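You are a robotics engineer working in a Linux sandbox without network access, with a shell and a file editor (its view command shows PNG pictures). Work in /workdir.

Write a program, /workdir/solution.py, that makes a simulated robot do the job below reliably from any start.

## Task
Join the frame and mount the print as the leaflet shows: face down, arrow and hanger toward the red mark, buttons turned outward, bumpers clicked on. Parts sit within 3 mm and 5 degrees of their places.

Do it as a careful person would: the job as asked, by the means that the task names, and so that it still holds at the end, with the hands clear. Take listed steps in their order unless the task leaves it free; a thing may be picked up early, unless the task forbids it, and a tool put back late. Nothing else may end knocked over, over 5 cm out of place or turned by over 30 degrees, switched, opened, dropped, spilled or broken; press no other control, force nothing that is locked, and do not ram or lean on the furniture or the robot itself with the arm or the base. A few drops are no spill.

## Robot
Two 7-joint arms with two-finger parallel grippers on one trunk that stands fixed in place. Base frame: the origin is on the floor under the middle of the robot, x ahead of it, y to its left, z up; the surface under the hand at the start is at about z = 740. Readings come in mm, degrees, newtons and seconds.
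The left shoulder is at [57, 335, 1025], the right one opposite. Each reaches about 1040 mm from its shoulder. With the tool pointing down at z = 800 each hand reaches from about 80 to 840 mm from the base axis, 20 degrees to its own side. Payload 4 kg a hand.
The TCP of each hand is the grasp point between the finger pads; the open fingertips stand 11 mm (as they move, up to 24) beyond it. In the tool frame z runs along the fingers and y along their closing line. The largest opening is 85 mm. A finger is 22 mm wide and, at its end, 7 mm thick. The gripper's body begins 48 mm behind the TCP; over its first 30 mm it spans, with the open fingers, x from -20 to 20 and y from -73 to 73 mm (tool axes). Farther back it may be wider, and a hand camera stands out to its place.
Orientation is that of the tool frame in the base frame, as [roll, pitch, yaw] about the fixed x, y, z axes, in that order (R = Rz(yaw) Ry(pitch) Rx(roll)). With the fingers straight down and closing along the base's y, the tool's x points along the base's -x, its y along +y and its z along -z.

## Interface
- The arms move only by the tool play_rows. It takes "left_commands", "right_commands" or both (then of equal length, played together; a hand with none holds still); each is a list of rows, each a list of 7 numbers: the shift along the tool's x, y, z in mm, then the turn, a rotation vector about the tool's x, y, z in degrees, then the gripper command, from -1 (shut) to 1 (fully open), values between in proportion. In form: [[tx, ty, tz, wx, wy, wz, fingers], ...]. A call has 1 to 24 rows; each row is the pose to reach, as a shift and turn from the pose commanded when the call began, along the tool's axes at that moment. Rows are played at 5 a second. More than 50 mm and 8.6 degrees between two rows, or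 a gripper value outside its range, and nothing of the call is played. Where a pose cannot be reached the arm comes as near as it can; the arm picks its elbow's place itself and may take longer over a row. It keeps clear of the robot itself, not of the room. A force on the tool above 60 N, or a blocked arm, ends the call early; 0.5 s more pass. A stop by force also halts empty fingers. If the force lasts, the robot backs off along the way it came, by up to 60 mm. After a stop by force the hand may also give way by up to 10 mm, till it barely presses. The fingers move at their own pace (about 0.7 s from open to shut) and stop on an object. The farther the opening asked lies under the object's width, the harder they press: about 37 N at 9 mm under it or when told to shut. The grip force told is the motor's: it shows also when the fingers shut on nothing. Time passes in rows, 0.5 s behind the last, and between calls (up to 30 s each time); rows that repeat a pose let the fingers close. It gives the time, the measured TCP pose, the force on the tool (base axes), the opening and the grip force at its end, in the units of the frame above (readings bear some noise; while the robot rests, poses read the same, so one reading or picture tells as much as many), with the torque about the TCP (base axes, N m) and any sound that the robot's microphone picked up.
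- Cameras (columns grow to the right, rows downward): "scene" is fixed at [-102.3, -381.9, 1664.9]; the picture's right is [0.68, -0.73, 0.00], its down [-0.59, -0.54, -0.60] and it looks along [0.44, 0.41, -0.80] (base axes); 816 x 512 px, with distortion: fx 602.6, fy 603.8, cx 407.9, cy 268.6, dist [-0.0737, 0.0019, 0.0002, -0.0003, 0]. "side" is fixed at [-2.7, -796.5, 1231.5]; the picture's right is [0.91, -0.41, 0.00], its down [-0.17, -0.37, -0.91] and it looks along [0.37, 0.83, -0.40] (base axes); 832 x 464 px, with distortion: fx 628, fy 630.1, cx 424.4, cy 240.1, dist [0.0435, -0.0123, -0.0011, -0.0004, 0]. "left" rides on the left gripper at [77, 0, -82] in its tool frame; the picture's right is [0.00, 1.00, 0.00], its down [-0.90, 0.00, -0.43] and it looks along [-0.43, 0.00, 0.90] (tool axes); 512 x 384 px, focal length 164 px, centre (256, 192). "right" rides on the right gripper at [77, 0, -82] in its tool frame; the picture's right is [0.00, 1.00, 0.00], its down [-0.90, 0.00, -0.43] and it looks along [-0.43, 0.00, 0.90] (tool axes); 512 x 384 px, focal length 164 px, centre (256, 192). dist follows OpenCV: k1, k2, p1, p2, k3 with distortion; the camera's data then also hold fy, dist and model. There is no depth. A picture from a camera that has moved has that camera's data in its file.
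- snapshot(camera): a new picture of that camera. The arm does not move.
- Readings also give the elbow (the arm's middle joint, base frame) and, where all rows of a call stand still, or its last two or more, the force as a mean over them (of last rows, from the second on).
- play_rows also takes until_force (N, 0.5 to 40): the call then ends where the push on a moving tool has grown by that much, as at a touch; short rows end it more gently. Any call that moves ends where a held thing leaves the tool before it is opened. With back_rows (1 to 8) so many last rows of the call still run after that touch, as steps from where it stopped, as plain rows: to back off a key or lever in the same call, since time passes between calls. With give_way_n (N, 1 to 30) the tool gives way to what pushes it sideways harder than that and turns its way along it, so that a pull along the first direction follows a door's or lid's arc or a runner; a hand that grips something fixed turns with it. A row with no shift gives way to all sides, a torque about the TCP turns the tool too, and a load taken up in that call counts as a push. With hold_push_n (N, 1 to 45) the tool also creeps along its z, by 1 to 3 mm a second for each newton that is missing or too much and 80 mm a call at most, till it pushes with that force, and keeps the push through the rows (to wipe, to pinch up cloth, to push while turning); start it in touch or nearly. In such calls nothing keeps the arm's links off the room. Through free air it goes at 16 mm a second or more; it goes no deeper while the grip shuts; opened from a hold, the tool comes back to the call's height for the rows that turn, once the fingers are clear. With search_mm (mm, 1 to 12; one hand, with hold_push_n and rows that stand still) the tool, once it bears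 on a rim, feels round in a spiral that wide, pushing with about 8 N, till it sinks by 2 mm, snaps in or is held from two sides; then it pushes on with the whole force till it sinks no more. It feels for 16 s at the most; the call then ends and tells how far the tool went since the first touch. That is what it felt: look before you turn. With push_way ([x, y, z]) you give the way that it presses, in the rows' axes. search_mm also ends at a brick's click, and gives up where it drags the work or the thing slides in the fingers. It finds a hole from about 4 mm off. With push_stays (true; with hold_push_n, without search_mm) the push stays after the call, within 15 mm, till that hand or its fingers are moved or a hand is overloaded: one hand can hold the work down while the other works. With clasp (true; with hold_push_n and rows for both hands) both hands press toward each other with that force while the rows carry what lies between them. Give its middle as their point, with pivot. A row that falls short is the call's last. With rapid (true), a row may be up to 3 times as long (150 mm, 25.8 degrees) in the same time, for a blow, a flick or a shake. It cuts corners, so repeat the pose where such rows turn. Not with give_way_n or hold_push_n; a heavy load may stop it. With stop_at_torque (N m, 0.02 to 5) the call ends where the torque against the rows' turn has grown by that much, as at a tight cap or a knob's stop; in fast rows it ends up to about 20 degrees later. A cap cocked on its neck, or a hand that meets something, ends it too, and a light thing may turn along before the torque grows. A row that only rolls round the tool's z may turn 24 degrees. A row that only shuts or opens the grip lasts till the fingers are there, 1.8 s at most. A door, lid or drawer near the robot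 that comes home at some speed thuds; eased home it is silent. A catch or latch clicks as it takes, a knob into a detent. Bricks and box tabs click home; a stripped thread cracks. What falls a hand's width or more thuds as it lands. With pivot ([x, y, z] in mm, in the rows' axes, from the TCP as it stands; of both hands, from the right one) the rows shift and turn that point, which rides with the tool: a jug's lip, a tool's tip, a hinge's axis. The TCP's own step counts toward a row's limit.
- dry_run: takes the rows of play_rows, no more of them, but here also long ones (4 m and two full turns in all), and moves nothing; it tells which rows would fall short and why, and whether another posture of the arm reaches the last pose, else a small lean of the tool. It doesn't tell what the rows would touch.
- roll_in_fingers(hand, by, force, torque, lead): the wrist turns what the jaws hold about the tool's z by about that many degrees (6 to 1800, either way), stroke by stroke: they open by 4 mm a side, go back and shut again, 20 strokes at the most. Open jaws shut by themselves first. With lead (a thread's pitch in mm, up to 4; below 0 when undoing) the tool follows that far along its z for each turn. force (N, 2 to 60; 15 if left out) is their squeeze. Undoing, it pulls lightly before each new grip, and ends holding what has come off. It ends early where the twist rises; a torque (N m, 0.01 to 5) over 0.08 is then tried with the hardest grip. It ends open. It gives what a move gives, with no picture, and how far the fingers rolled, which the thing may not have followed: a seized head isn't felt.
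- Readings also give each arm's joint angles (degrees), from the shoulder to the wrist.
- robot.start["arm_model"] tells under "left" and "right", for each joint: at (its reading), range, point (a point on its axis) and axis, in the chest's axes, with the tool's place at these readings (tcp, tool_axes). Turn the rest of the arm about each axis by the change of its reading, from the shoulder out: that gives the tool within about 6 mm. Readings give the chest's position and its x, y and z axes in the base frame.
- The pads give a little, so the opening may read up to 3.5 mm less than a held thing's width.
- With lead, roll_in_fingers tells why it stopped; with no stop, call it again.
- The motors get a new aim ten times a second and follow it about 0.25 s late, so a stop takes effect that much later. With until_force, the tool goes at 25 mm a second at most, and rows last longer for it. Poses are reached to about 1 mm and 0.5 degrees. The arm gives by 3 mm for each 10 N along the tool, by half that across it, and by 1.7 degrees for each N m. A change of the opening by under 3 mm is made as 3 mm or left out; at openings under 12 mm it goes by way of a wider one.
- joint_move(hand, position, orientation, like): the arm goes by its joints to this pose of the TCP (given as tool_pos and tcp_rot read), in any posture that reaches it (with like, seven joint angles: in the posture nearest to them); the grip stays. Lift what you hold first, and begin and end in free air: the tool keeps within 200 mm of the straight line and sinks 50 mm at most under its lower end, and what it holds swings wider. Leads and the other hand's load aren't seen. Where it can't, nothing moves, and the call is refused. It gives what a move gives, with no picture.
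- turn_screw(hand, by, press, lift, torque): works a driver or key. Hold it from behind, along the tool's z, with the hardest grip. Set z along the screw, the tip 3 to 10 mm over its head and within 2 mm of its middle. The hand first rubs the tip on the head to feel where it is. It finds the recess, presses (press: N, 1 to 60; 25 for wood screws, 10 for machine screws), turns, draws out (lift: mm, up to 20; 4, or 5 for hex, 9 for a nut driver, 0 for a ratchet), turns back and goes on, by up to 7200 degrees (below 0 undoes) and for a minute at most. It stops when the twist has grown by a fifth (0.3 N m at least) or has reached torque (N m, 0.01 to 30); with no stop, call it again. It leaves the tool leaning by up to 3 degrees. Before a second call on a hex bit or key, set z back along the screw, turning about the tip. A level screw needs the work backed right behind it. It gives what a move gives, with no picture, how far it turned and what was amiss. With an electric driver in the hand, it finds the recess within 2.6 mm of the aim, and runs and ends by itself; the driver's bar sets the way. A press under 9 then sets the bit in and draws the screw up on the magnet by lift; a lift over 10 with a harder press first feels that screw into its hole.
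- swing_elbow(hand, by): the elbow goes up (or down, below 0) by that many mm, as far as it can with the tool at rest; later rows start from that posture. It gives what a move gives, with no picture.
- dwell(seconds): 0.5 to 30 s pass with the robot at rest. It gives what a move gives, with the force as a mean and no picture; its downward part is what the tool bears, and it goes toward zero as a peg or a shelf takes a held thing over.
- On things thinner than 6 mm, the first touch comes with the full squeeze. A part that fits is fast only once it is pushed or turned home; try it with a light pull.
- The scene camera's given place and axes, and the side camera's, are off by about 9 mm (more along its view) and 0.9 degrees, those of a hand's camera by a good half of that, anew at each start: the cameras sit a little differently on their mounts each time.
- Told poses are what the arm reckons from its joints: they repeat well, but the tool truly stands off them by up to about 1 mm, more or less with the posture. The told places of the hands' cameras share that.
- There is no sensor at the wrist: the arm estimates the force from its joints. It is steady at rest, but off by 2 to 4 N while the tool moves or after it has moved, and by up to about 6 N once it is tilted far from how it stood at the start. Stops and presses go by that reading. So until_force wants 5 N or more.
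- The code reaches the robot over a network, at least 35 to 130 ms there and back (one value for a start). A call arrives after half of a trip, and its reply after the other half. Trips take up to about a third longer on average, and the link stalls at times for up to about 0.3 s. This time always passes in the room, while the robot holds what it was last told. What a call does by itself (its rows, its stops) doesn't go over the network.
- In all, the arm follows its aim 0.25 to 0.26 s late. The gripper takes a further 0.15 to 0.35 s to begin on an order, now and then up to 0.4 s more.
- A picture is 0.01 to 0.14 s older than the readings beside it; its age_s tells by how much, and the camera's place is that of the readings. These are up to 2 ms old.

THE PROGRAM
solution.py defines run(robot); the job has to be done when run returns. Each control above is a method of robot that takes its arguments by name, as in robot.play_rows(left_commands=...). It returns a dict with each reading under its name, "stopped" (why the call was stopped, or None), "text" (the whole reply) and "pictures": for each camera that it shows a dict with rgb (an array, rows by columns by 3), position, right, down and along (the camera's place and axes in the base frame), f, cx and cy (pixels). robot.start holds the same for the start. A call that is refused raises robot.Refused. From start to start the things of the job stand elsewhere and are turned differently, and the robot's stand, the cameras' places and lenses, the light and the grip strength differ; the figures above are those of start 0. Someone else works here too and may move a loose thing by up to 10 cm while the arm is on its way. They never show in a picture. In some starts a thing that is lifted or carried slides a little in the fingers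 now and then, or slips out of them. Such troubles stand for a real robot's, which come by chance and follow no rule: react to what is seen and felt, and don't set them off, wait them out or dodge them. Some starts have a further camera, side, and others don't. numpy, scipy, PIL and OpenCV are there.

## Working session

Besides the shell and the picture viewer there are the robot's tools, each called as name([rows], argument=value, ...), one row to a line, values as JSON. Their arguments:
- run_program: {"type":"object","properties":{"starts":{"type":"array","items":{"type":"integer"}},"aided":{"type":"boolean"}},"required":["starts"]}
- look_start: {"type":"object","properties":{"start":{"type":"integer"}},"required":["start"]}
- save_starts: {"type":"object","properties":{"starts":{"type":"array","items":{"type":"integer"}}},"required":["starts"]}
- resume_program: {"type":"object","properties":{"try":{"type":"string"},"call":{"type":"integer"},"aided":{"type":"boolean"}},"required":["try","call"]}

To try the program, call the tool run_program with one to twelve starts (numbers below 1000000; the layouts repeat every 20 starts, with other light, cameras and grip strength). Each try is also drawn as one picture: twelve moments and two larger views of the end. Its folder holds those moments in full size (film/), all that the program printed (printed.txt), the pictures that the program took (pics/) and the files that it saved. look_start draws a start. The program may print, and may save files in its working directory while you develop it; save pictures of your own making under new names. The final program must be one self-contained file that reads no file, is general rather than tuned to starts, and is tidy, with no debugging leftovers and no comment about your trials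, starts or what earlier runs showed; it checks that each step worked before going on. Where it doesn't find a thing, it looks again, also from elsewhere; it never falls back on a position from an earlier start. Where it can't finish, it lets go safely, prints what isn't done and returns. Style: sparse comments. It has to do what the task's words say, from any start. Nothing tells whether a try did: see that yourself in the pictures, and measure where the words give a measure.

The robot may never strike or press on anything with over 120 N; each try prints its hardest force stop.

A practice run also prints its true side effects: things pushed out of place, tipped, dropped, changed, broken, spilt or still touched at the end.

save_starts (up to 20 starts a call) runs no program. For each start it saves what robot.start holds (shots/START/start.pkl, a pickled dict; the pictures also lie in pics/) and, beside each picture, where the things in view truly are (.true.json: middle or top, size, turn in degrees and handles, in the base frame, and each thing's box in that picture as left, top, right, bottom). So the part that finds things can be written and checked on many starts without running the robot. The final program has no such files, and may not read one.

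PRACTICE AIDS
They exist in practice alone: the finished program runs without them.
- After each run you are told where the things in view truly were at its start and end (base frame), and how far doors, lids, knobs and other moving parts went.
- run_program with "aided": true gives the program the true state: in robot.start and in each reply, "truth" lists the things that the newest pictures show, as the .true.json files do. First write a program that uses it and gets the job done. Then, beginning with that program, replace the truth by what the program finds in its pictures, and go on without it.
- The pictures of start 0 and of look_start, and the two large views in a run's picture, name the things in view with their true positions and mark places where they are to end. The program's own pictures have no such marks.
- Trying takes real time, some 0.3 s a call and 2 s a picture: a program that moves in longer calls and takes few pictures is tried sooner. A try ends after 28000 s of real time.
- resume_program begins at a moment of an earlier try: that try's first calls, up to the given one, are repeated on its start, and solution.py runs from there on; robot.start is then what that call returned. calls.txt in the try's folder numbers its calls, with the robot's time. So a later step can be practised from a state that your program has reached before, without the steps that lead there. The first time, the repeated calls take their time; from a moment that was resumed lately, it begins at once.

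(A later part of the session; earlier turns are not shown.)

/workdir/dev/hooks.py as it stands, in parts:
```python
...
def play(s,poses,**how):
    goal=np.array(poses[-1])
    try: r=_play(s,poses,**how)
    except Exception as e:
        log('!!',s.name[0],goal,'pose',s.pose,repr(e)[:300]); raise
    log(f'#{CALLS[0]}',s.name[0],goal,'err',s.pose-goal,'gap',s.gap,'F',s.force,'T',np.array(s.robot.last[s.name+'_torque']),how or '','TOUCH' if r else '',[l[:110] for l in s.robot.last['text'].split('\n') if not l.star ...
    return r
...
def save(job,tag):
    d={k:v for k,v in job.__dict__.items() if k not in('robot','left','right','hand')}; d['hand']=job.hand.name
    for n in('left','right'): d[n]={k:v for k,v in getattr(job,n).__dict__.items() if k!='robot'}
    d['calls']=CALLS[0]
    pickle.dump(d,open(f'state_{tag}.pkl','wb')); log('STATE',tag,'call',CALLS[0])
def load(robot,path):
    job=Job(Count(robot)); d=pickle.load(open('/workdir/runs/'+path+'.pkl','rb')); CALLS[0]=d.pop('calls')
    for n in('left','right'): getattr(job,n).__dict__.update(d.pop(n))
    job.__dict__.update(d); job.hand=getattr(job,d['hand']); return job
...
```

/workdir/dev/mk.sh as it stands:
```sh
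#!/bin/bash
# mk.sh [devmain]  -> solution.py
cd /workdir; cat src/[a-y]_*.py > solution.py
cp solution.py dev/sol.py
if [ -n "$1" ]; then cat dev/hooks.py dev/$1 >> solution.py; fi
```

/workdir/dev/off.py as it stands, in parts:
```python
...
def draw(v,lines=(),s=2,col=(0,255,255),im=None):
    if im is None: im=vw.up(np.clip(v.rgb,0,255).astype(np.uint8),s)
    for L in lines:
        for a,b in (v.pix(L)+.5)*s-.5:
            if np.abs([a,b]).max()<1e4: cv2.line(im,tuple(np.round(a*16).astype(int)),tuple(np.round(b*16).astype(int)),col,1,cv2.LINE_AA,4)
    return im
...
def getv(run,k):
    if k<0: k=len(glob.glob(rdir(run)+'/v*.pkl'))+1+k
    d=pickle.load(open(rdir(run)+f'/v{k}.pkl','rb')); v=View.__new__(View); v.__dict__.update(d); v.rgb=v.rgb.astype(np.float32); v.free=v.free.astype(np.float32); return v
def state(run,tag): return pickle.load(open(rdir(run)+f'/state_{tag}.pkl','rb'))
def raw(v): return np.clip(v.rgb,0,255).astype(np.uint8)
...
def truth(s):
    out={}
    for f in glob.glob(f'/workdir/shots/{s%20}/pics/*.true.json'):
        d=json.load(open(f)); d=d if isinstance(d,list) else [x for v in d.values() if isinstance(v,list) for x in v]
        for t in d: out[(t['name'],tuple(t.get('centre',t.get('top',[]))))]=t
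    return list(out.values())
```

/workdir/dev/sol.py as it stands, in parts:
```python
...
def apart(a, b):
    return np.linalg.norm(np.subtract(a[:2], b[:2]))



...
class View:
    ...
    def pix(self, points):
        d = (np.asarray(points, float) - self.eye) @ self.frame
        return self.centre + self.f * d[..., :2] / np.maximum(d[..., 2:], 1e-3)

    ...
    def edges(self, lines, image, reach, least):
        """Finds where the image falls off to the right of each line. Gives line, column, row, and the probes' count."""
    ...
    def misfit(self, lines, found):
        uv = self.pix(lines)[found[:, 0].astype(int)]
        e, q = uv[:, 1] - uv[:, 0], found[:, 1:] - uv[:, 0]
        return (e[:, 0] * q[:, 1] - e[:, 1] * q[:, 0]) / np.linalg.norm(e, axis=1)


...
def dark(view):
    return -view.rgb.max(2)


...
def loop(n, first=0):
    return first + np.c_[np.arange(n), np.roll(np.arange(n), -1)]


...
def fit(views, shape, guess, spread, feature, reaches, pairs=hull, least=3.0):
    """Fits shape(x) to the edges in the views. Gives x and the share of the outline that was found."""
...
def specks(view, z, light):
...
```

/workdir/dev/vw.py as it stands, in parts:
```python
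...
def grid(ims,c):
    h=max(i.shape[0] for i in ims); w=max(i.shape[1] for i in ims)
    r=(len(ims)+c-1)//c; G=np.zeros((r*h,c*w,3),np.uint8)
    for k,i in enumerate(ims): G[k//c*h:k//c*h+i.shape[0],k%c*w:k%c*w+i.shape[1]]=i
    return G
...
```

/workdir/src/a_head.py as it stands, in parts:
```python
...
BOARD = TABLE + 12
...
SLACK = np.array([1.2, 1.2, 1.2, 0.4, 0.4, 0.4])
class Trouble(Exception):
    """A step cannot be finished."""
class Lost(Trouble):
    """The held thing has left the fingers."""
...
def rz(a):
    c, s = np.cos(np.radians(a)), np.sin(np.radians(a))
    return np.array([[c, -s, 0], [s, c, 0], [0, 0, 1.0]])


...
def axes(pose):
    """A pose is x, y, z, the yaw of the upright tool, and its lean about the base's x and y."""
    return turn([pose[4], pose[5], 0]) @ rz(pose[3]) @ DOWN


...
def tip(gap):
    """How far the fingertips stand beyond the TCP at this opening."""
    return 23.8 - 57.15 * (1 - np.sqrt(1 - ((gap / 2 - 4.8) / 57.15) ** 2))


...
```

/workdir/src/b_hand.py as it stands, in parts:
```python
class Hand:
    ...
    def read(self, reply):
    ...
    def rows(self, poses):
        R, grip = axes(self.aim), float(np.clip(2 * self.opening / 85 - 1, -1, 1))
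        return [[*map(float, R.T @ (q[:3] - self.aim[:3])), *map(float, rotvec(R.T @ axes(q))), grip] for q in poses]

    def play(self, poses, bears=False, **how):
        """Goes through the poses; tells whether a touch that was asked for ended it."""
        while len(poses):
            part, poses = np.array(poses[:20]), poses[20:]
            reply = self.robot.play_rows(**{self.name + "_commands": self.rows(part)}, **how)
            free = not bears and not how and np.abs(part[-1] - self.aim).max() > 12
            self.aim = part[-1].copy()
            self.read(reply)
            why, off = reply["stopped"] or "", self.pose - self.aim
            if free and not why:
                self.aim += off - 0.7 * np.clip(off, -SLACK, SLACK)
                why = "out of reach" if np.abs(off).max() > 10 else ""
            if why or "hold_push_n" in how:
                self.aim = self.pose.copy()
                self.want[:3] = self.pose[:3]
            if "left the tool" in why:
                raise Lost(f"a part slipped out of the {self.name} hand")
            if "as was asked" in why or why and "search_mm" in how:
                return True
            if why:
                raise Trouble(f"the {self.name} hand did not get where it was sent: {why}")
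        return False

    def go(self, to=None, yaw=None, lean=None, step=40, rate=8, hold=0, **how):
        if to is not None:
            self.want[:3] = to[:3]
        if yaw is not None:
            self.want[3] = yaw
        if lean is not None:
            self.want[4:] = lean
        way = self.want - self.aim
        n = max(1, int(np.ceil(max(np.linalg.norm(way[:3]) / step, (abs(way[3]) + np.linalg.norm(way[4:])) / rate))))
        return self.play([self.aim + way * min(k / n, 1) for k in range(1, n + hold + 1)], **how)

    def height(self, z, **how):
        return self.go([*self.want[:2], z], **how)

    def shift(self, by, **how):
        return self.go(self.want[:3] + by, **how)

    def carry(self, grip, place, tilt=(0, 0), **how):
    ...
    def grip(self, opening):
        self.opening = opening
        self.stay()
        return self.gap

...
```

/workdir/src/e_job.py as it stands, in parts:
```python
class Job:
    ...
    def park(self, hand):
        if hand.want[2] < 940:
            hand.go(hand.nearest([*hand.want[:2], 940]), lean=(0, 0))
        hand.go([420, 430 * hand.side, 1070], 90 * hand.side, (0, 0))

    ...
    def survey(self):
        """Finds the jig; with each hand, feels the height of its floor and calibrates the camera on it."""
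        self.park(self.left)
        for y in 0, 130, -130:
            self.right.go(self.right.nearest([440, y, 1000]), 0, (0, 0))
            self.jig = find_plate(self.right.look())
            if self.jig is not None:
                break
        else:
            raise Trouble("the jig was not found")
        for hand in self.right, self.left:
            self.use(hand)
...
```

```bash
cd /workdir; tail -8 runs/018_start6/log.txt | cut -c1-400; echo; tail -32 runs/018_start8/log.txt | cut -c1-330; tail -5 runs/018_start6/calls.txt; tail -5 runs/018_start8/calls.txt; ls runs/018_start8 runs/018_start6
```

```text
#1 l [ 420. 430. 1070. 90. 0. 0.] err [ 0. 0.6 0.4 0.1 -0.2 0.2] gap 85.2 F [ 0.1 -0.5 -0.8] T [-0.05 0.01 0.11] q [ 93 79 110]
#2 r [ 440. 0. 1000. 0. 0. 0.] err [-0.7 0.1 -0.1 0.1 0. -0.1] gap 85.2 F [-1.5 -1.6 -0.1] T [ 0.16 -0.2 -0.03] q [ 79 103 -175]
VIEW 1 right [439.7 -0.91 999.3 -0. 0.2 -0. ]
!! r [461.7 -48.91 940. -90. 0. 0. ] pose [441.1 -5.7 994. -7.9 0.07 -0.21] Trouble('the right hand did not get where it was sent: out of reach')

VIEW 25 left [336.8 55.19 839.23 174.2 -0.02 -0.2 ]
key [335.45 56.35 758.5 -2.69] 0.8409207161125319 room 10.740099768850584 174.11508764109297 11
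#171 l [335.45 56.35 800.8 177.31 0. 0. ] err [ 0.38 0.19 -0.1 -0.01 0.2 -0.01] gap 18.8 F [-0.1 -1.9 -1.1] T [ 0.18 -0.1 -0.1 ] q [116 31 -40]
#172 l [335.45 56.35 783.3 177.31 0. 0. ] err [ 0.08 0.39 0.1 -0.01 0.2 -0.01] gap 18.8 F [-0.6 -1.6 0.8] T [ 0.05 0.17 -0.1 ] {'until_force': 7} q [117 28 -39]
#173 l [335.45 56.35 783.3 177.31 0. 0. ] err [ 0.08 0.39 0.1 -0.11 0.2 -0.01] gap 10.8 F [-0.5 -1.7 1. ] T [ 0.06 0.19 -0.09] {'bears': True} q [117 28 -39]
grip [ 0.06 0.39 -31.4 -180. ] 10.8
#174 l [335.45 56.35 830. 177.31 0. 0. ] err [-0.42 -0.01 1. -0.01 0.1 -0.1 ] gap 10.8 F [-0.7 -0.1 -0.8] T [-0.15 0.07 -0.14] q [115 36 -40]
#175 l [467.82 150.02 830. 177.31 0. 0. ] err [ 0.41 0.51 -0. -0.11 0.1 0.09] gap 10.8 F [ 1.2 -1.2 0.1] T [ 0.03 0.2 -0.17] q [104 42 -19]
#176 l [467.82 150.02 815. 134.96 0. 0. ] err [ 0.31 0.21 -0.2 0.04 -0. 0. ] gap 10.8 F [ 1.7 -2. 0. ] T [ 0.19 0.27 -0.2 ] q [105 40 14]
VIEW 26 left [468.28 149.89 814.46 135.1 -0.07 -0.07]
#179 l [549.02 256.03 840.4 134.96 0. 0. ] err [-0.3 -0.29 -0.2 0.14 -0.21 0.07] gap 10.8 F [-0.8 -2.2 -1.1] T [ 0.25 -0.16 0.02] q [93 49 30]
VIEW 27 left [549.28 255.49 839.76 135.1 -0.07 -0.07]
socket [-0.11 0.95 0. 0. ] 1.0
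#182 l [552.13 257.44 815.92 134.96 -1.41 9.9 ] err [ 0.09 -0.7 0.78 0.03 0.24 -0.36] gap 10.8 F [ 0.5 1.1 -0.7] T [-0.27 0.07 -0.23] q [82 61 33]
over [-0.71 -1.96 4.75] [ 0.5 1.1 -0.7]
#183 l [552.13 257.44 810.72 134.96 -1.41 9.9 ] err [ 0.39 0.1 1.18 0.07 -0.12 0.13] gap 10.8 F [-0.6 -0.8 3.7] T [-0.11 -0.11 -0.3 ] {'bears': True} q [82 61 34]
dip [-1.12 -1.51 -0. ] [-0.6 -0.8 3.7]
#184 l [556.49 258.06 810.72 134.96 -1.41 9.9 ] err [-1.96 -0.52 0.08 -0.01 -0.03 0.35] gap 10.8 F [-4.2 -0.8 2.6] T [-0.15 0.01 -0.23] {'bears': True} q [81 62 34]
slide [ 0.18 -0.14 -1.08] [-4.2 -0.8 2.6]
#185 l [551.09 257.29 809.9 134.96 0. 0. ] err [-1.57 -0.66 -0.3 -0.06 -0.07 0.35] gap 10.8 F [-4.4 -1. 1. ] T [-0.11 0.28 -0.26] {'bears': True} q [94 45 30]
upright [ 0.57 0.02 -2.8 ] [-4.4 -1. 1. ]
#186 l [549.41 257.05 804.4 134.96 0. 0. ] err [ 0.02 -0.12 0.7 -0.06 -0. 0. ] gap 10.8 F [-1.3 -0.9 1. ] T [-0.03 -0.07 -0.27] {'bears': True} q [95 44 30]
in [ 0.39 0.33 -7.3 ] [-1.3 -0.9 1. ]
#187 l [549.41 257.05 804.4 134.96 0. 0. ] err [ 0.42 0.18 0.5 -0.06 -0. 0. ] gap 20.8 F [-0.6 -0.4 0.5] T [-0.02 -0.12 -0.27] {'bears': True} q [95 44 30]
#188 l [548.87 257.02 829.6 134.96 0. 0. ] err [ 0.45 0.21 0.6 -0.06 -0.07 -0.07] gap 20.8 F [ 1. -1.4 -1.3] T [ 0.09 0.36 -0.27] q [94 48 30]
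#189 l [548.87 257.02 822.6 134.96 0. 0. ] err [ 0.15 0.21 -0.3 -0.06 -0. 0. ] gap 20.8 F [ 0.9 -1.1 -1. ] T [ 0.11 0.15 -0.11] q [94 46 30]
#190 l [548.87 257.02 822.6 134.96 0. 0. ] err [ 0.05 0.21 -0.2 -0.06 -0. 0. ] gap 0.0 F [ 0.8 -1.3 -1. ] T [ 0.12 0.13 -0.13] {'bears': True} q [94 46 30]
#191 l [548.87 257.02 797.6 134.96 0. 0. ] err [ 0.05 0.41 8.1 -0.06 -0.07 0.07] gap 0.0 F [-1.5 -0.6 1.9] T [-0.2 -0.18 -0.07] {'until_force': 6} TOUCH q [95 44 30]
stands 1.1000000000000227
#192 l [548.92 257.44 805.7 134.9 -0.07 0.07] err [ 0.8 -0.4 -0.7 -0.1 0.07 -0.5 ] gap 0.0 F [-12.8 1.7 41.4] T [-0.15 0.11 -0.1 ] {'bears': True, 'hold_push_n': 40} q [95 44 30]
pressed 0.39999999999997726 [-12.8 1.7 41.4]
!! l [549.72 257.04 830. 134.96 0. 0. ] pose [549.32 257.64 808.7 134.9 0.07 0.35] Trouble('the left hand did not get where it was sent: out of reach')
1 3.1 s play_rows
2 6.0 s play_rows
3 7.1 s dwell
4 7.1 s snapshot
5 8.2 s play_rows
189 270.7 s play_rows
190 271.8 s play_rows
191 274.0 s play_rows
192 276.2 s play_rows
193 276.9 s play_rows
runs/018_start6:
calls.txt
film
film.png
log.txt
pics
printed.txt
solution.py
v1.pkl

runs/018_start8:
calls.txt
film
film.png
log.txt
pics
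printed.txt
solution.py
state_mould.pkl
state_survey.pkl
v1.pkl
v10.pkl
v11.pkl
v12.pkl
v13.pkl
v14.pkl
v15.pkl
v16.pkl
v17.pkl
v18.pkl
v19.pkl
v2.pkl
v20.pkl
v21.pkl
v22.pkl
v23.pkl
v24.pkl
v25.pkl
v26.pkl
v27.pkl
v3.pkl
v4.pkl
v5.pkl
v6.pkl
v7.pkl
v8.pkl
v9.pkl
```

View /workdir/start0/pics/000_scene.png

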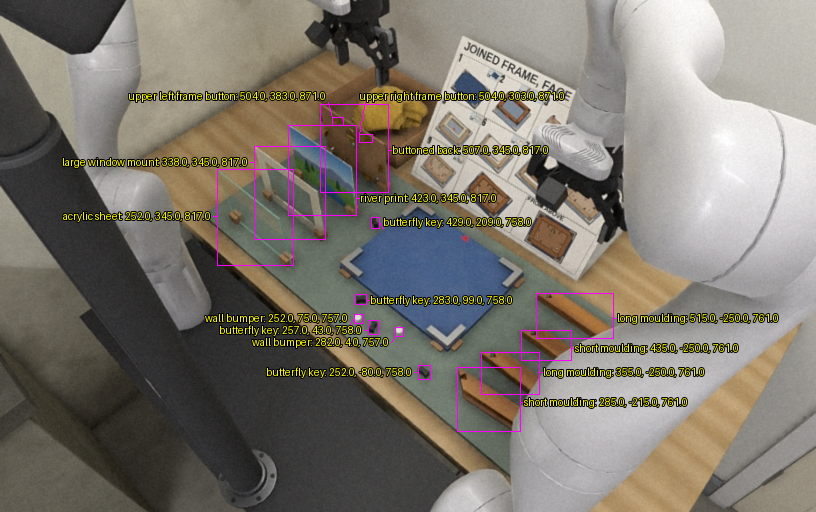

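```bash
cd /workdir/dev; cat > /tmp/a.py <<'E'
import sys; sys.path.insert(0,'/workdir/dev')
from off import *
for s in range(20):
    st=pickle.load(open(f'/workdir/shots/{s}/start.pkl','rb'))
    print(s,[ (np.round(st[n+'_tool_pos']).tolist(),np.round(st[n+'_joint angles']).astype(int).tolist()) for n in('left','right')], list(st['pictures']))
m=st['arm_model']['right']
for k,v in m.items(): print(k,v)
m=st['arm_model']['left']
print(m['range'])
print(st.keys())
E
python3 /tmp/a.py
```

```text
0 [([476.0, 262.0, 1064.0], [-29, 25, -58, 84, 21, 83, 151]), ([423.0, -182.0, 1077.0], [-15, 17, -49, 87, 13, 82, 145])] ['scene', 'right', 'left', 'side']
1 [([527.0, 134.0, 1025.0], [0, 34, -42, 72, 22, 82, 140]), ([419.0, -189.0, 1078.0], [-17, 16, -50, 88, 12, 82, 146])] ['scene', 'right', 'left', 'side']
2 [([469.0, 275.0, 1039.0], [-32, 25, -59, 89, 22, 79, 151]), ([497.0, -219.0, 989.0], [-22, 34, -59, 88, 30, 75, 139])] ['scene', 'right', 'left', 'side']
3 [([440.0, 319.0, 1067.0], [-49, 24, -73, 90, 23, 83, 154]), ([438.0, -140.0, 1097.0], [1, 19, -36, 78, 11, 86, 143])] ['scene', 'right', 'left', 'side']
4 [([474.0, 485.0, 1098.0], [8, 20, 43, 77, -14, 88, -146]), ([373.0, -46.0, 1068.0], [34, 16, -11, 84, 3, 80, 135])] ['scene', 'right', 'left', 'side']
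5 [([451.0, 88.0, 1041.0], [15, 23, -25, 80, 10, 78, 140]), ([439.0, -320.0, 1045.0], [-51, 38, -92, 94, 38, 88, 137])] ['scene', 'right', 'left', 'side']
6 [([375.0, 24.0, 1001.0], [41, 20, -5, 90, 2, 70, 134]), ([478.0, -404.0, 1008.0], [25, 22, 51, 93, -18, 73, -151])] ['scene', 'right', 'left', 'side']
7 [([451.0, 92.0, 1032.0], [12, 24, -28, 82, 12, 77, 138]), ([524.0, -335.0, 993.0], [36, 32, 59, 88, -28, 76, -154])] ['scene', 'right', 'left', 'side']
8 [([453.0, 300.0, 1060.0], [-13, 13, -22, 90, 5, 78, 171]), ([533.0, -111.0, 991.0], [7, 35, -33, 74, 19, 76, 141])] ['scene', 'right', 'left', 'side']
9 [([445.0, 114.0, 1069.0], [10, 21, -29, 79, 10, 82, 142]), ([478.0, -259.0, 1018.0], [-33, 33, -71, 90, 32, 80, 140])] ['scene', 'right', 'left', 'side']
10 [([472.0, 270.0, 1078.0], [-38, 35, -83, 82, 35, 92, 138]), ([456.0, -60.0, 1007.0], [20, 27, -23, 81, 11, 74, 137])] ['scene', 'right', 'left', 'side']
11 [([483.0, 247.0, 1076.0], [-23, 24, -52, 80, 19, 85, 152]), ([440.0, -133.0, 1062.0], [-1, 21, -41, 83, 14, 81, 140])] ['scene', 'right', 'left', 'side']
12 [([478.0, 259.0, 1044.0], [-9, 18, -26, 87, 8, 77, 163]), ([453.0, -80.0, 1071.0], [20, 23, -19, 75, 7, 84, 141])] ['scene', 'right', 'left', 'side']
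13 [([450.0, 305.0, 1097.0], [-46, 39, -96, 84, 40, 99, 135]), ([453.0, -81.0, 1096.0], [18, 23, -23, 70, 9, 88, 140])] ['scene', 'right', 'left', 'side']
14 [([532.0, 114.0, 1020.0], [7, 34, -32, 70, 17, 81, 143]), ([459.0, -292.0, 1077.0], [-43, 32, -82, 85, 32, 90, 143])] ['scene', 'right', 'left', 'side']
15 [([494.0, 226.0, 1060.0], [-6, 22, -29, 80, 10, 81, 157]), ([517.0, -165.0, 1026.0], [-3, 30, -39, 76, 19, 80, 145])] ['scene', 'right', 'left', 'side']
16 [([438.0, 140.0, 1086.0], [6, 18, -29, 80, 9, 84, 145]), ([486.0, -242.0, 1046.0], [-28, 30, -64, 84, 27, 83, 143])] ['scene', 'right', 'left', 'side']
17 [([441.0, 129.0, 1048.0], [-2, 23, -44, 84, 16, 79, 137]), ([504.0, -202.0, 1017.0], [-17, 32, -54, 82, 26, 79, 141])] ['scene', 'right', 'left', 'side']
18 [([510.0, 190.0, 1016.0], [-5, 28, -36, 81, 16, 76, 148]), ([527.0, -340.0, 994.0], [-38, 39, -66, 84, 36, 80, 150])] ['scene', 'right', 'left', 'side']
19 [([481.0, 253.0, 1073.0], [-5, 18, -21, 82, 6, 82, 164]), ([498.0, -217.0, 1049.0], [-19, 29, -54, 80, 23, 83, 145])] ['scene', 'right', 'left', 'side']
at [-18.67, 28.79, -54.03, 80.07, 23.14, 82.63, 145.21]
range [[-175.0, 175.0], [-126.0, 126.0], [-175.0, 175.0], [2.0, 145.0], [-175.0, 175.0], [-117.0, 117.0], [-175.0, 175.0]]
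point [[60.0, -330.0, -128.4], [58.3, -335.1, 0.0], [152.2, -373.6, 184.4], [245.2, -401.0, 371.2], [411.8, -278.0, 347.1], [497.9, -217.8, 333.6], [497.9, -217.6, 166.1]]
axis [[0.0, 0.0, 1.0], [0.3201, 0.9474, 0.0], [-0.4563, 0.1542, -0.8764], [-0.4839, 0.7835, 0.3898], [-0.8142, -0.5663, 0.1276], [-0.571, 0.821, 0.0], [-0.0005, -0.0003, 1.0]]
slides [False, False, False, False, False, False, False]
tcp [498.0, -217.6, 24.1]
tool_axes [[-1.0, -0.0005, -0.0005], [-0.0005, 1.0, 0.0003], [0.0005, 0.0003, -1.0]]
[[-175.0, 175.0], [-126.0, 126.0], [-175.0, 175.0], [2.0, 145.0], [-175.0, 175.0], [-117.0, 117.0], [-175.0, 175.0]]
dict_keys(['stopped', 'text', 'time_s', 'left_tool_pos', 'left_tcp_rot', 'left_wrist_force', 'left_torque', 'left_finger_gap', 'left_gripper_force', 'left_joint angles', 'left_elbow', 'right_tool_pos', 'right_tcp_rot', 'right_wrist_force', 'right_torque', 'right_finger_gap', 'right_gripper_force', 'right_joint angles', 'right_elbow', 'chest position', 'chest axes', 'pictures', 'arm_model'])
```

```bash
cd /workdir/dev; cat > /tmp/a.py <<'E'
import sys; sys.path.insert(0,'/workdir/dev')
from off import *
ims=[]
for k in (25,26,27):
    v=getv((18,8),k); im=raw(v)
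    ims.append(vw.up(im[130:290,176:336],4))
vw.save('a',vw.grid(ims,3))
E
python3 /tmp/a.py
```

```text
(no output)
```

View /workdir/view/a.png

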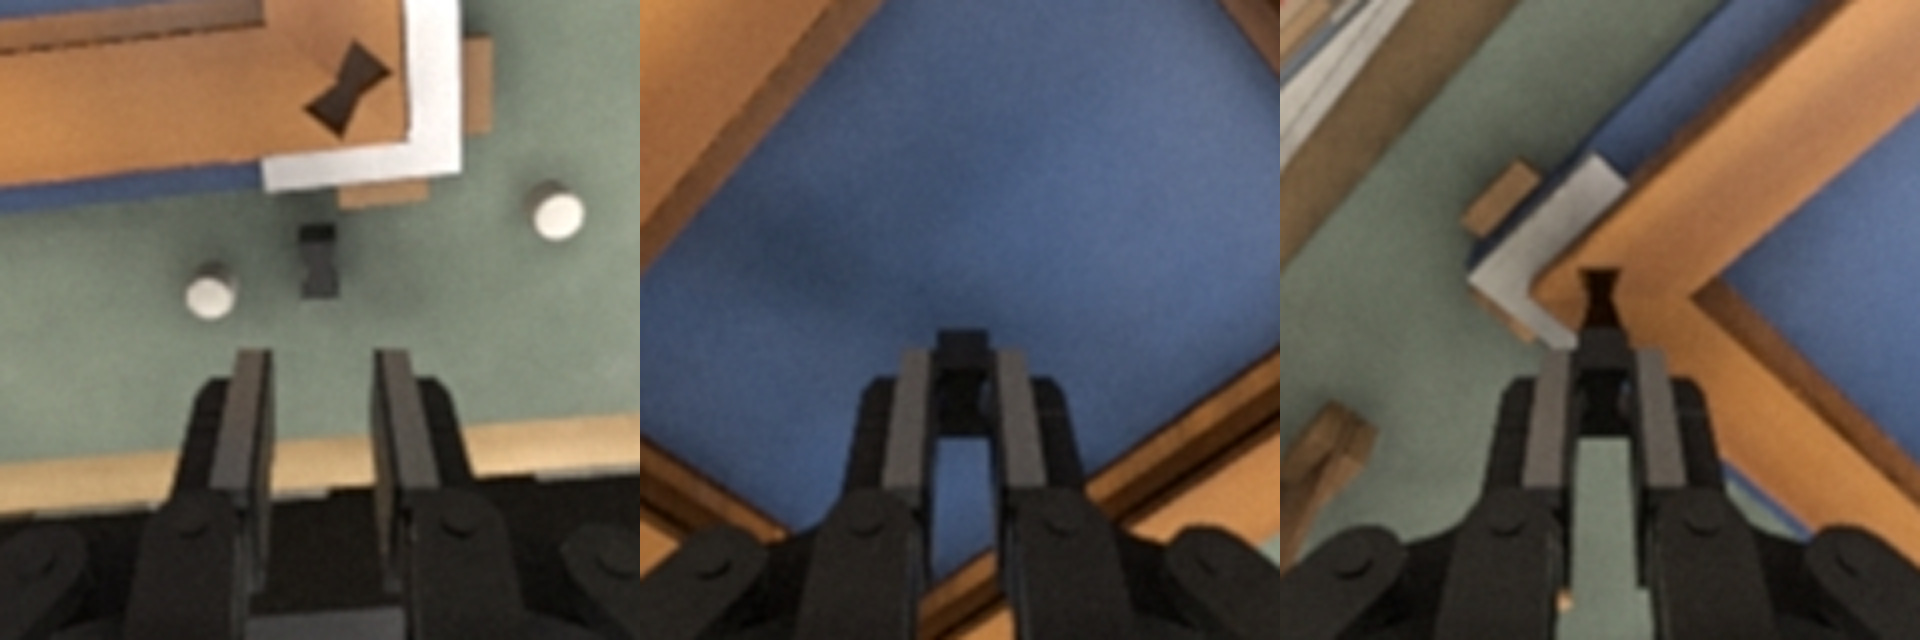

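```bash
cd /workdir/dev; grep VIEW ../runs/018_start8/log.txt; cat > /tmp/a.py <<'E'
import sys; sys.path.insert(0,'/workdir/dev')
from off import *
st=state((18,8),'mould'); jig=st['jig']; print(jig)
for t in truth(8): print(t['name'],t.get('centre'),t.get('size'),t.get('yaw'),[k for k in t if k not in('name','centre','size','yaw','box')])
ims=[vw.up(raw(getv((18,8),k)),1.6) for k in (6,10,11,24)]
vw.save('a',vw.grid(ims,2))
E
python3 /tmp/a.py
```

```text
VIEW 1 right [442.14 -0.06 994.33 0. 0.1 -0.1 ]
VIEW 2 right [473.28 120.9 854.5 -89.9 0. -0.1 ]
VIEW 3 right [ 451.2 143.32 854.1 -180.1 0.2 -0. ]
VIEW 4 right [495.5 143.87 854.6 -0.1 -0. 0. ]
VIEW 5 right [460.7 203.47 925. -0.1 -0. 0. ]
VIEW 6 right [505.1 23.97 925.4 -0.1 -0. 0. ]
VIEW 7 left [468.19 169.76 859.16 89.9 -0.1 0.1 ]
VIEW 8 left [447.96 150.31 859.33 179.8 0.1 0.1 ]
VIEW 9 left [487.7 149.9 859.5 -0. 0. -0. ]
VIEW 10 left [498.1 29.8 929.3 -0. -0. 0. ]
VIEW 11 left [498.1 269.9 929.1 0. -0. -0. ]
VIEW 12 right [ 437.77 -152.16 955.66 -90.1 0.1 -0. ]
VIEW 13 right [ 403.17 -152.26 830.66 -90.1 0.1 -0. ]
VIEW 14 right [467.91 117.6 829.3 -90.1 -0. -0.1 ]
VIEW 15 right [ 438.57 -152.04 954.73 -90.1 -0.1 0. ]
VIEW 16 right [ 565.07 -152.14 830.43 -90.1 -0.1 0. ]
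VIEW 17 right [468.91 116.9 829.7 -90.1 -0. -0.1 ]
VIEW 18 left [ 435.37 -150.32 958.43 89.7 0.1 -0.1 ]
VIEW 19 left [ 316.1 -215.38 833.8 105.1 0.03 -0.1 ]
VIEW 20 left [467.75 180.45 833.23 90.2 -0.2 -0. ]
VIEW 21 right [ 438.12 -152.2 954.7 -90.1 0. 0.1 ]
VIEW 22 right [ 490.56 -160.42 829.86 -103.1 0.05 -0.22]
VIEW 23 right [468.83 117.39 830.23 -90.3 0.2 -0.3 ]
VIEW 24 left [398.94 60.06 903.93 0.2 -0.1 0.2 ]
VIEW 25 left [336.8 55.19 839.23 174.2 -0.02 -0.2 ]
VIEW 26 left [468.28 149.89 814.46 135.1 -0.07 -0.07]
VIEW 27 left [549.28 255.49 839.76 135.1 -0.07 -0.07]
[467.82 150.02 770.    -0.04]
long moulding [565.0, -150.0, 761.0] [238.0, 34.0, 19.0] -90.0 ['tilt', 'foot_top_z']
long moulding [405.0, -150.0, 761.0] [238.0, 34.0, 19.0] -90.0 ['tilt', 'foot_top_z']
short moulding [486.0, -156.0, 761.0] [188.0, 34.0, 19.0] 77.0 ['tilt', 'foot_top_z']
short moulding [314.0, -216.0, 761.0] [188.0, 34.0, 19.0] 105.0 ['tilt', 'foot_top_z']
butterfly key [323.0, 254.0, 758.0] [18.0, 11.0, 13.0] 88.0 ['tilt', 'foot_top_z']
butterfly key [375.0, 308.0, 758.0] [18.0, 11.0, 13.0] -27.0 ['tilt', 'foot_top_z']
butterfly key [335.0, 56.0, 758.0] [18.0, 11.0, 13.0] -3.0 ['tilt', 'foot_top_z']
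butterfly key [309.0, 210.0, 758.0] [18.0, 11.0, 13.0] -162.0 ['tilt', 'foot_top_z']
acrylic sheet [302.0, 445.0, 817.0] [180.0, 130.0, 2.0] -90.0 ['tilt', 'foot_top_z']
large window mount [388.0, 445.0, 817.0] [180.0, 130.0, 2.0] -90.0 ['tilt', 'foot_top_z']
river print [473.0, 445.0, 817.0] [180.0, 130.0, 1.0] 90.0 ['tilt', 'foot_top_z']
buttoned back [557.0, 445.0, 817.0] [180.0, 130.0, 10.0] -90.0 ['tilt', 'foot_top_z']
wall bumper [343.0, -9.0, 757.0] [14.0, 14.0, 11.0] 177.0 ['tilt', 'foot_top_z']
wall bumper [328.0, 88.0, 757.0] [14.0, 14.0, 11.0] -87.0 ['tilt', 'foot_top_z']
upper right frame button [554.0, 403.0, 871.0] None None ['moves', 'axis', 'pivot', 'now', 'shut_open']
right frame button [555.0, 366.0, 815.0] None None ['moves', 'axis', 'pivot', 'now', 'shut_open']
```

View /workdir/view/a.png

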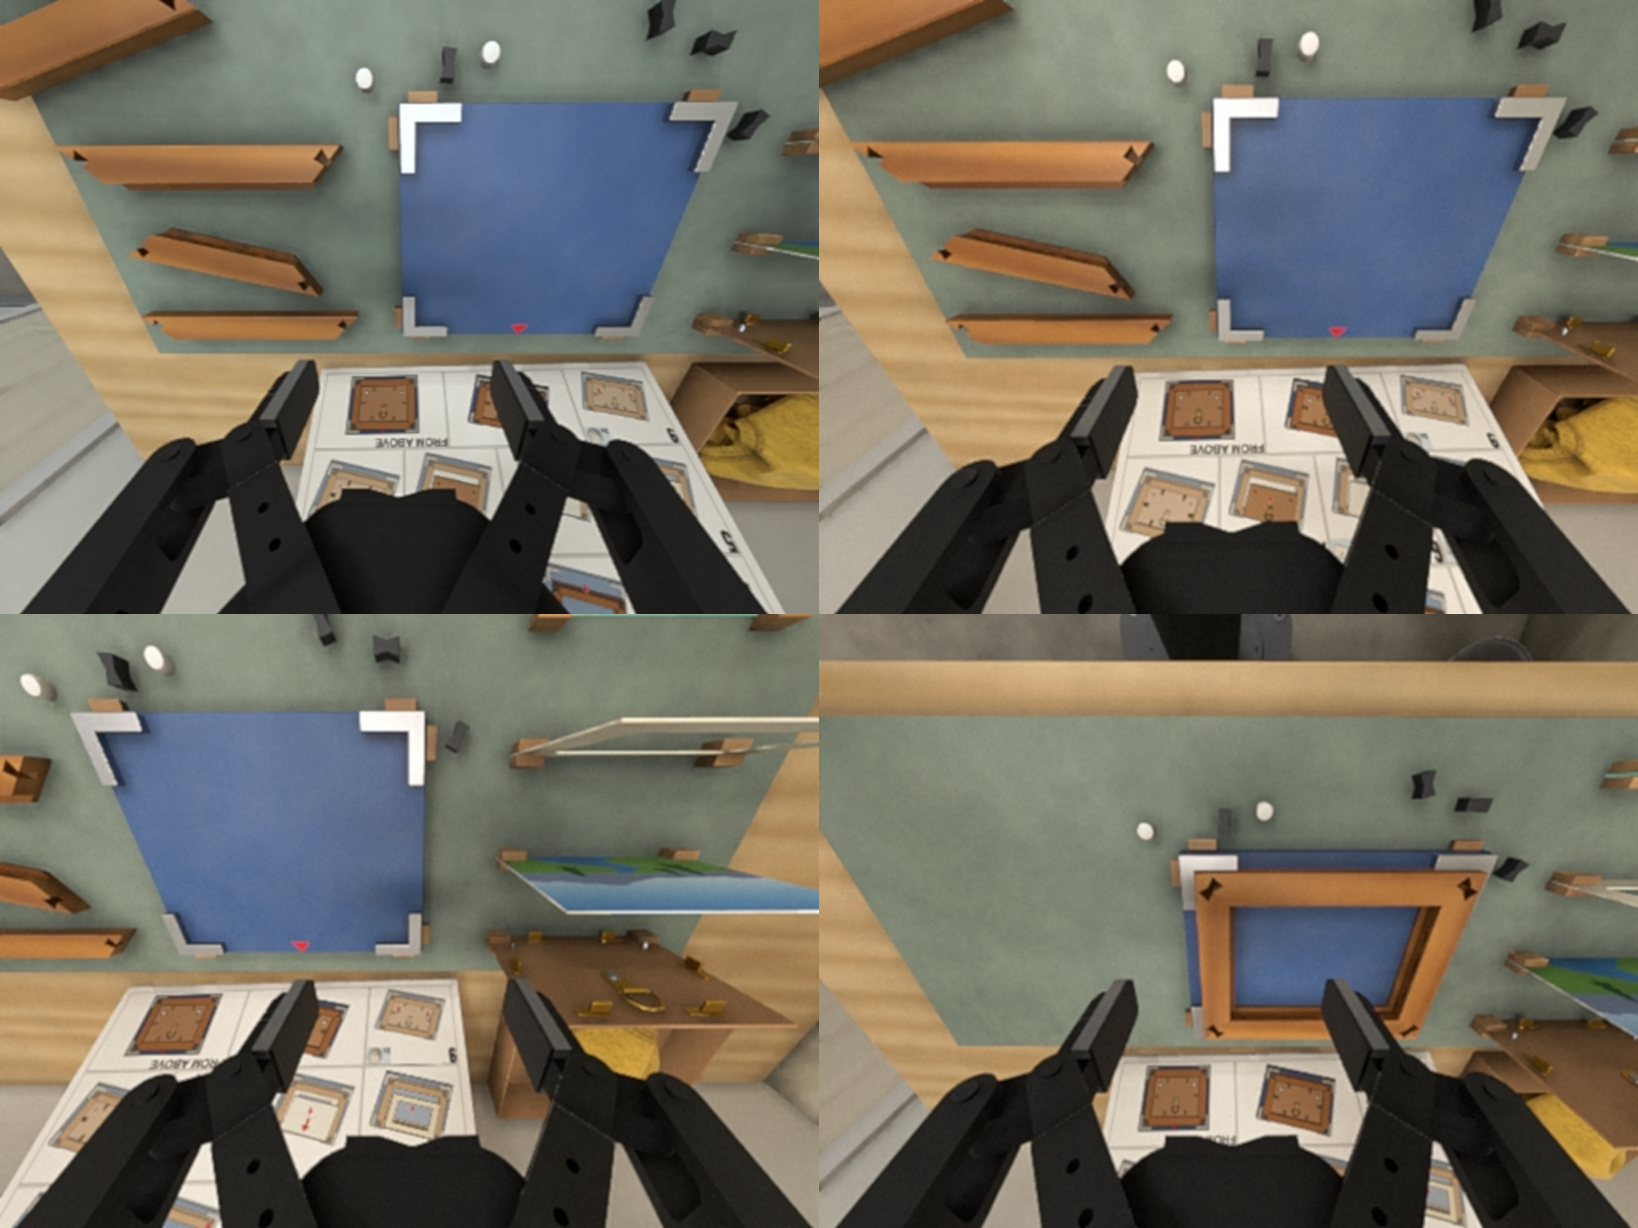

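```bash
cd /workdir; python3 - <<'E'
import re
p='src/b_hand.py'; s=open(p).read()
old=s[s.index("    def play(self"):s.index("    def height(")]
new='''    def play(self, poses, bears=False, **how):
        """Goes through the poses; tells whether a touch that was asked for ended it."""
        while len(poses):
            part, poses = np.array(poses[:20]), poses[20:]
            reply = self.robot.play_rows(**{self.name + "_commands": self.rows(part)}, **how)
            far = np.abs(part[-1] - self.aim).max() > 12
            self.aim = part[-1].copy()
            self.read(reply)
            why, off = reply["stopped"] or "", self.pose - self.aim
            if why or "hold_push_n" in how:
                self.aim = self.pose.copy()
                self.want[:3] = self.pose[:3]
            elif not bears and not how and (far or np.abs(off).max() > 3):
                self.aim += off - 0.7 * np.clip(off, -SLACK, SLACK)
            if "left the tool" in why:
                raise Lost(f"a part slipped out of the {self.name} hand")
            if "as was asked" in why:
                return True
            if why:
                raise Trouble(f"the {self.name} hand was stopped: {why}")
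            if np.abs(self.aim - part[-1]).max() > 10:
                break
        return False

    def go(self, to=None, yaw=None, lean=None, step=40, rate=8, hold=0, **how):
        if to is not None:
            self.want[:3] = to[:3]
        if yaw is not None:
            self.want[3] = yaw
        if lean is not None:
            self.want[4:] = lean
        for _ in range(3):
            way = self.want - self.aim
            n = max(1, int(np.ceil(max(np.linalg.norm(way[:3]) / step, (abs(way[3]) + np.linalg.norm(way[4:])) / rate))))
            touched = self.play([self.aim + way * min(k / n, 1) for k in range(1, n + hold + 1)], **how)
            if how or np.abs(self.pose - self.want).max() < 4:
                return touched
        raise Trouble(f"the {self.name} hand cannot reach where it was sent")

    def unfold(self):
        """Goes to its side of the board, in a posture that leaves the wrist its whole range."""
        self.want = np.array([420, 430 * self.side, 1070, 90 * self.side, 0, 0], float)
        angles = Rotation.from_matrix(axes(self.want)).as_euler("xyz", degrees=True)
        reply = self.robot.joint_move(hand=self.name, position=(self.want[:3] + self.datum).tolist(), orientation=angles.tolist(), like=POSTURE)
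        self.aim = self.want.copy()
        self.read(reply)
        self.aim = self.pose.copy()

'''
s=s.replace(old,new); open(p,'w').write(s)
p='src/a_head.py'; s=open(p).read()
s=s.replace("SLACK =","POSTURE = [-20, 15, -35, 90, 10, 80, 90]\nSLACK ="); open(p,'w').write(s)
p='src/e_job.py'; s=open(p).read()
s=s.replace("        self.park(self.left)\n","        self.left.unfold()\n        self.right.unfold()\n"); open(p,'w').write(s)
p='dev/hooks.py'; s=open(p).read()
s=s.replace("round().astype(int)[[3,5,6]])","round().astype(int))"); open(p,'w').write(s)
E
cd dev; ./mk.sh; cat > /tmp/a.py <<'E'
import sys; sys.path.insert(0,'/workdir/dev')
from off import *
def held_key(view, grip):
    def offset(lines):
        lines = view.pose[:3] + np.array(lines, float) @ rz(view.pose[3]).T
        found, _ = view.edges(lines, dark(view), 4, 2.0)
        return np.median(view.misfit(lines, found)), len(found)
    view.free[:] = 1
    t, g = -tip(view.gap), view.gap/2
    x,z=grip[0],grip[2]
    for sgn in (1,-1):
      print(sgn,offset([[[x-9,-4.5*sgn,z],[x-9,4.5*sgn,z]]]), offset([[[x+9,3.5*sgn,z+13],[x+9,-3.5*sgn,z+13]]]), offset([[[-11,k*(g+3.7)-3*sgn,t],[-11,k*(g+3.7)+3*sgn,t]] for k in(1,-1)]))
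for k in 26,27: held_key(getv((18,8),k),[.06,0,-31.4])
v=getv((18,8),25); jig=state((18,8),'mould')['jig']
for p in specks(v,BOARD+11,True):
    for z in (10,11):
        ring=np.array([rz(a)[:,0] for a in range(0,360,24)])
        print(p,fit([v],lambda x:ring*x[3]+x[:3],[p[0],p[1],BOARD+z,7],[3,3,0,2],pale,(5,3,2)))
E
python3 /tmp/a.py
```

```text
1 (np.float64(nan), 0) (np.float64(nan), 0) (np.float64(nan), 0)
-1 (np.float64(-1.4833597587421412), 4) (np.float64(0.7255519032478385), 3) (np.float64(-2.986851854249834), 6)
1 (np.float64(1.0485246367752508), 3) (np.float64(nan), 0) (np.float64(-2.313821077346807), 2)
-1 (np.float64(1.9429642315953852), 2) (np.float64(0.7014046162366843), 3) (np.float64(-3.1481009870767522), 6)
[345.25  -7.71 763.  ] (array([345.25,  -7.71, 762.  ,   7.  ]), np.float64(0.0))
[345.25  -7.71 763.  ] (array([345.25,  -7.71, 763.  ,   7.  ]), np.float64(0.0))
[364.89 250.8  763.  ] (array([364.05, 249.69, 762.  ,   7.82]), np.float64(0.16666666666666666))
[364.89 250.8  763.  ] (array([364.14, 251.91, 763.  ,   6.54]), np.float64(0.16666666666666666))
numpy/_core/fromnumeric.py:3860: RuntimeWarning: Mean of empty slice.
  return _methods._mean(a, axis=axis, dtype=dtype,
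numpy/_core/_methods.py:144: RuntimeWarning: invalid value encountered in scalar divide
  ret = ret.dtype.type(ret / rcount)
```

```bash
cd /workdir/dev; cat > /tmp/a.py <<'E'
import sys; sys.path.insert(0,'/workdir/dev')
from off import *
ims=[]
for k in 25,24,8,3:
  v=getv((18,8),k); jig=state((18,8),'mould')['jig']
  for p in specks(v,BOARD+11,True):
    if min(apart(p,(343,-9)),apart(p,(328,88)))>9: continue
    ring=np.array([rz(a)[:,0] for a in range(0,360,40)])
    x,sh=fit([v],lambda x:ring*x[3]+x[:3],[p[0],p[1],BOARD+10.5,7],[3,3,0,2],pale,(5,3,2))
    print(k,p,x,sh)
    u=v.pix(x[:3]).astype(int); P=ring*x[3]+x[:3]
    im=draw(v,[P[loop(9)]],10); ims.append(im[max(u[1]*10-150,0):u[1]*10+150,u[0]*10-150:u[0]*10+150])
vw.save('a',vw.grid(ims,4))
E
python3 /tmp/a.py
```

```text
25 [345.25  -7.71 763.  ] [344.05  -8.75 762.5    6.59] 0.75
24 [329.5  88.4 763. ] [328.7   87.74 762.5    6.85] 0.75
24 [344.86  -7.99 763.  ] [344.03  -9.01 762.5    6.73] 0.75
```

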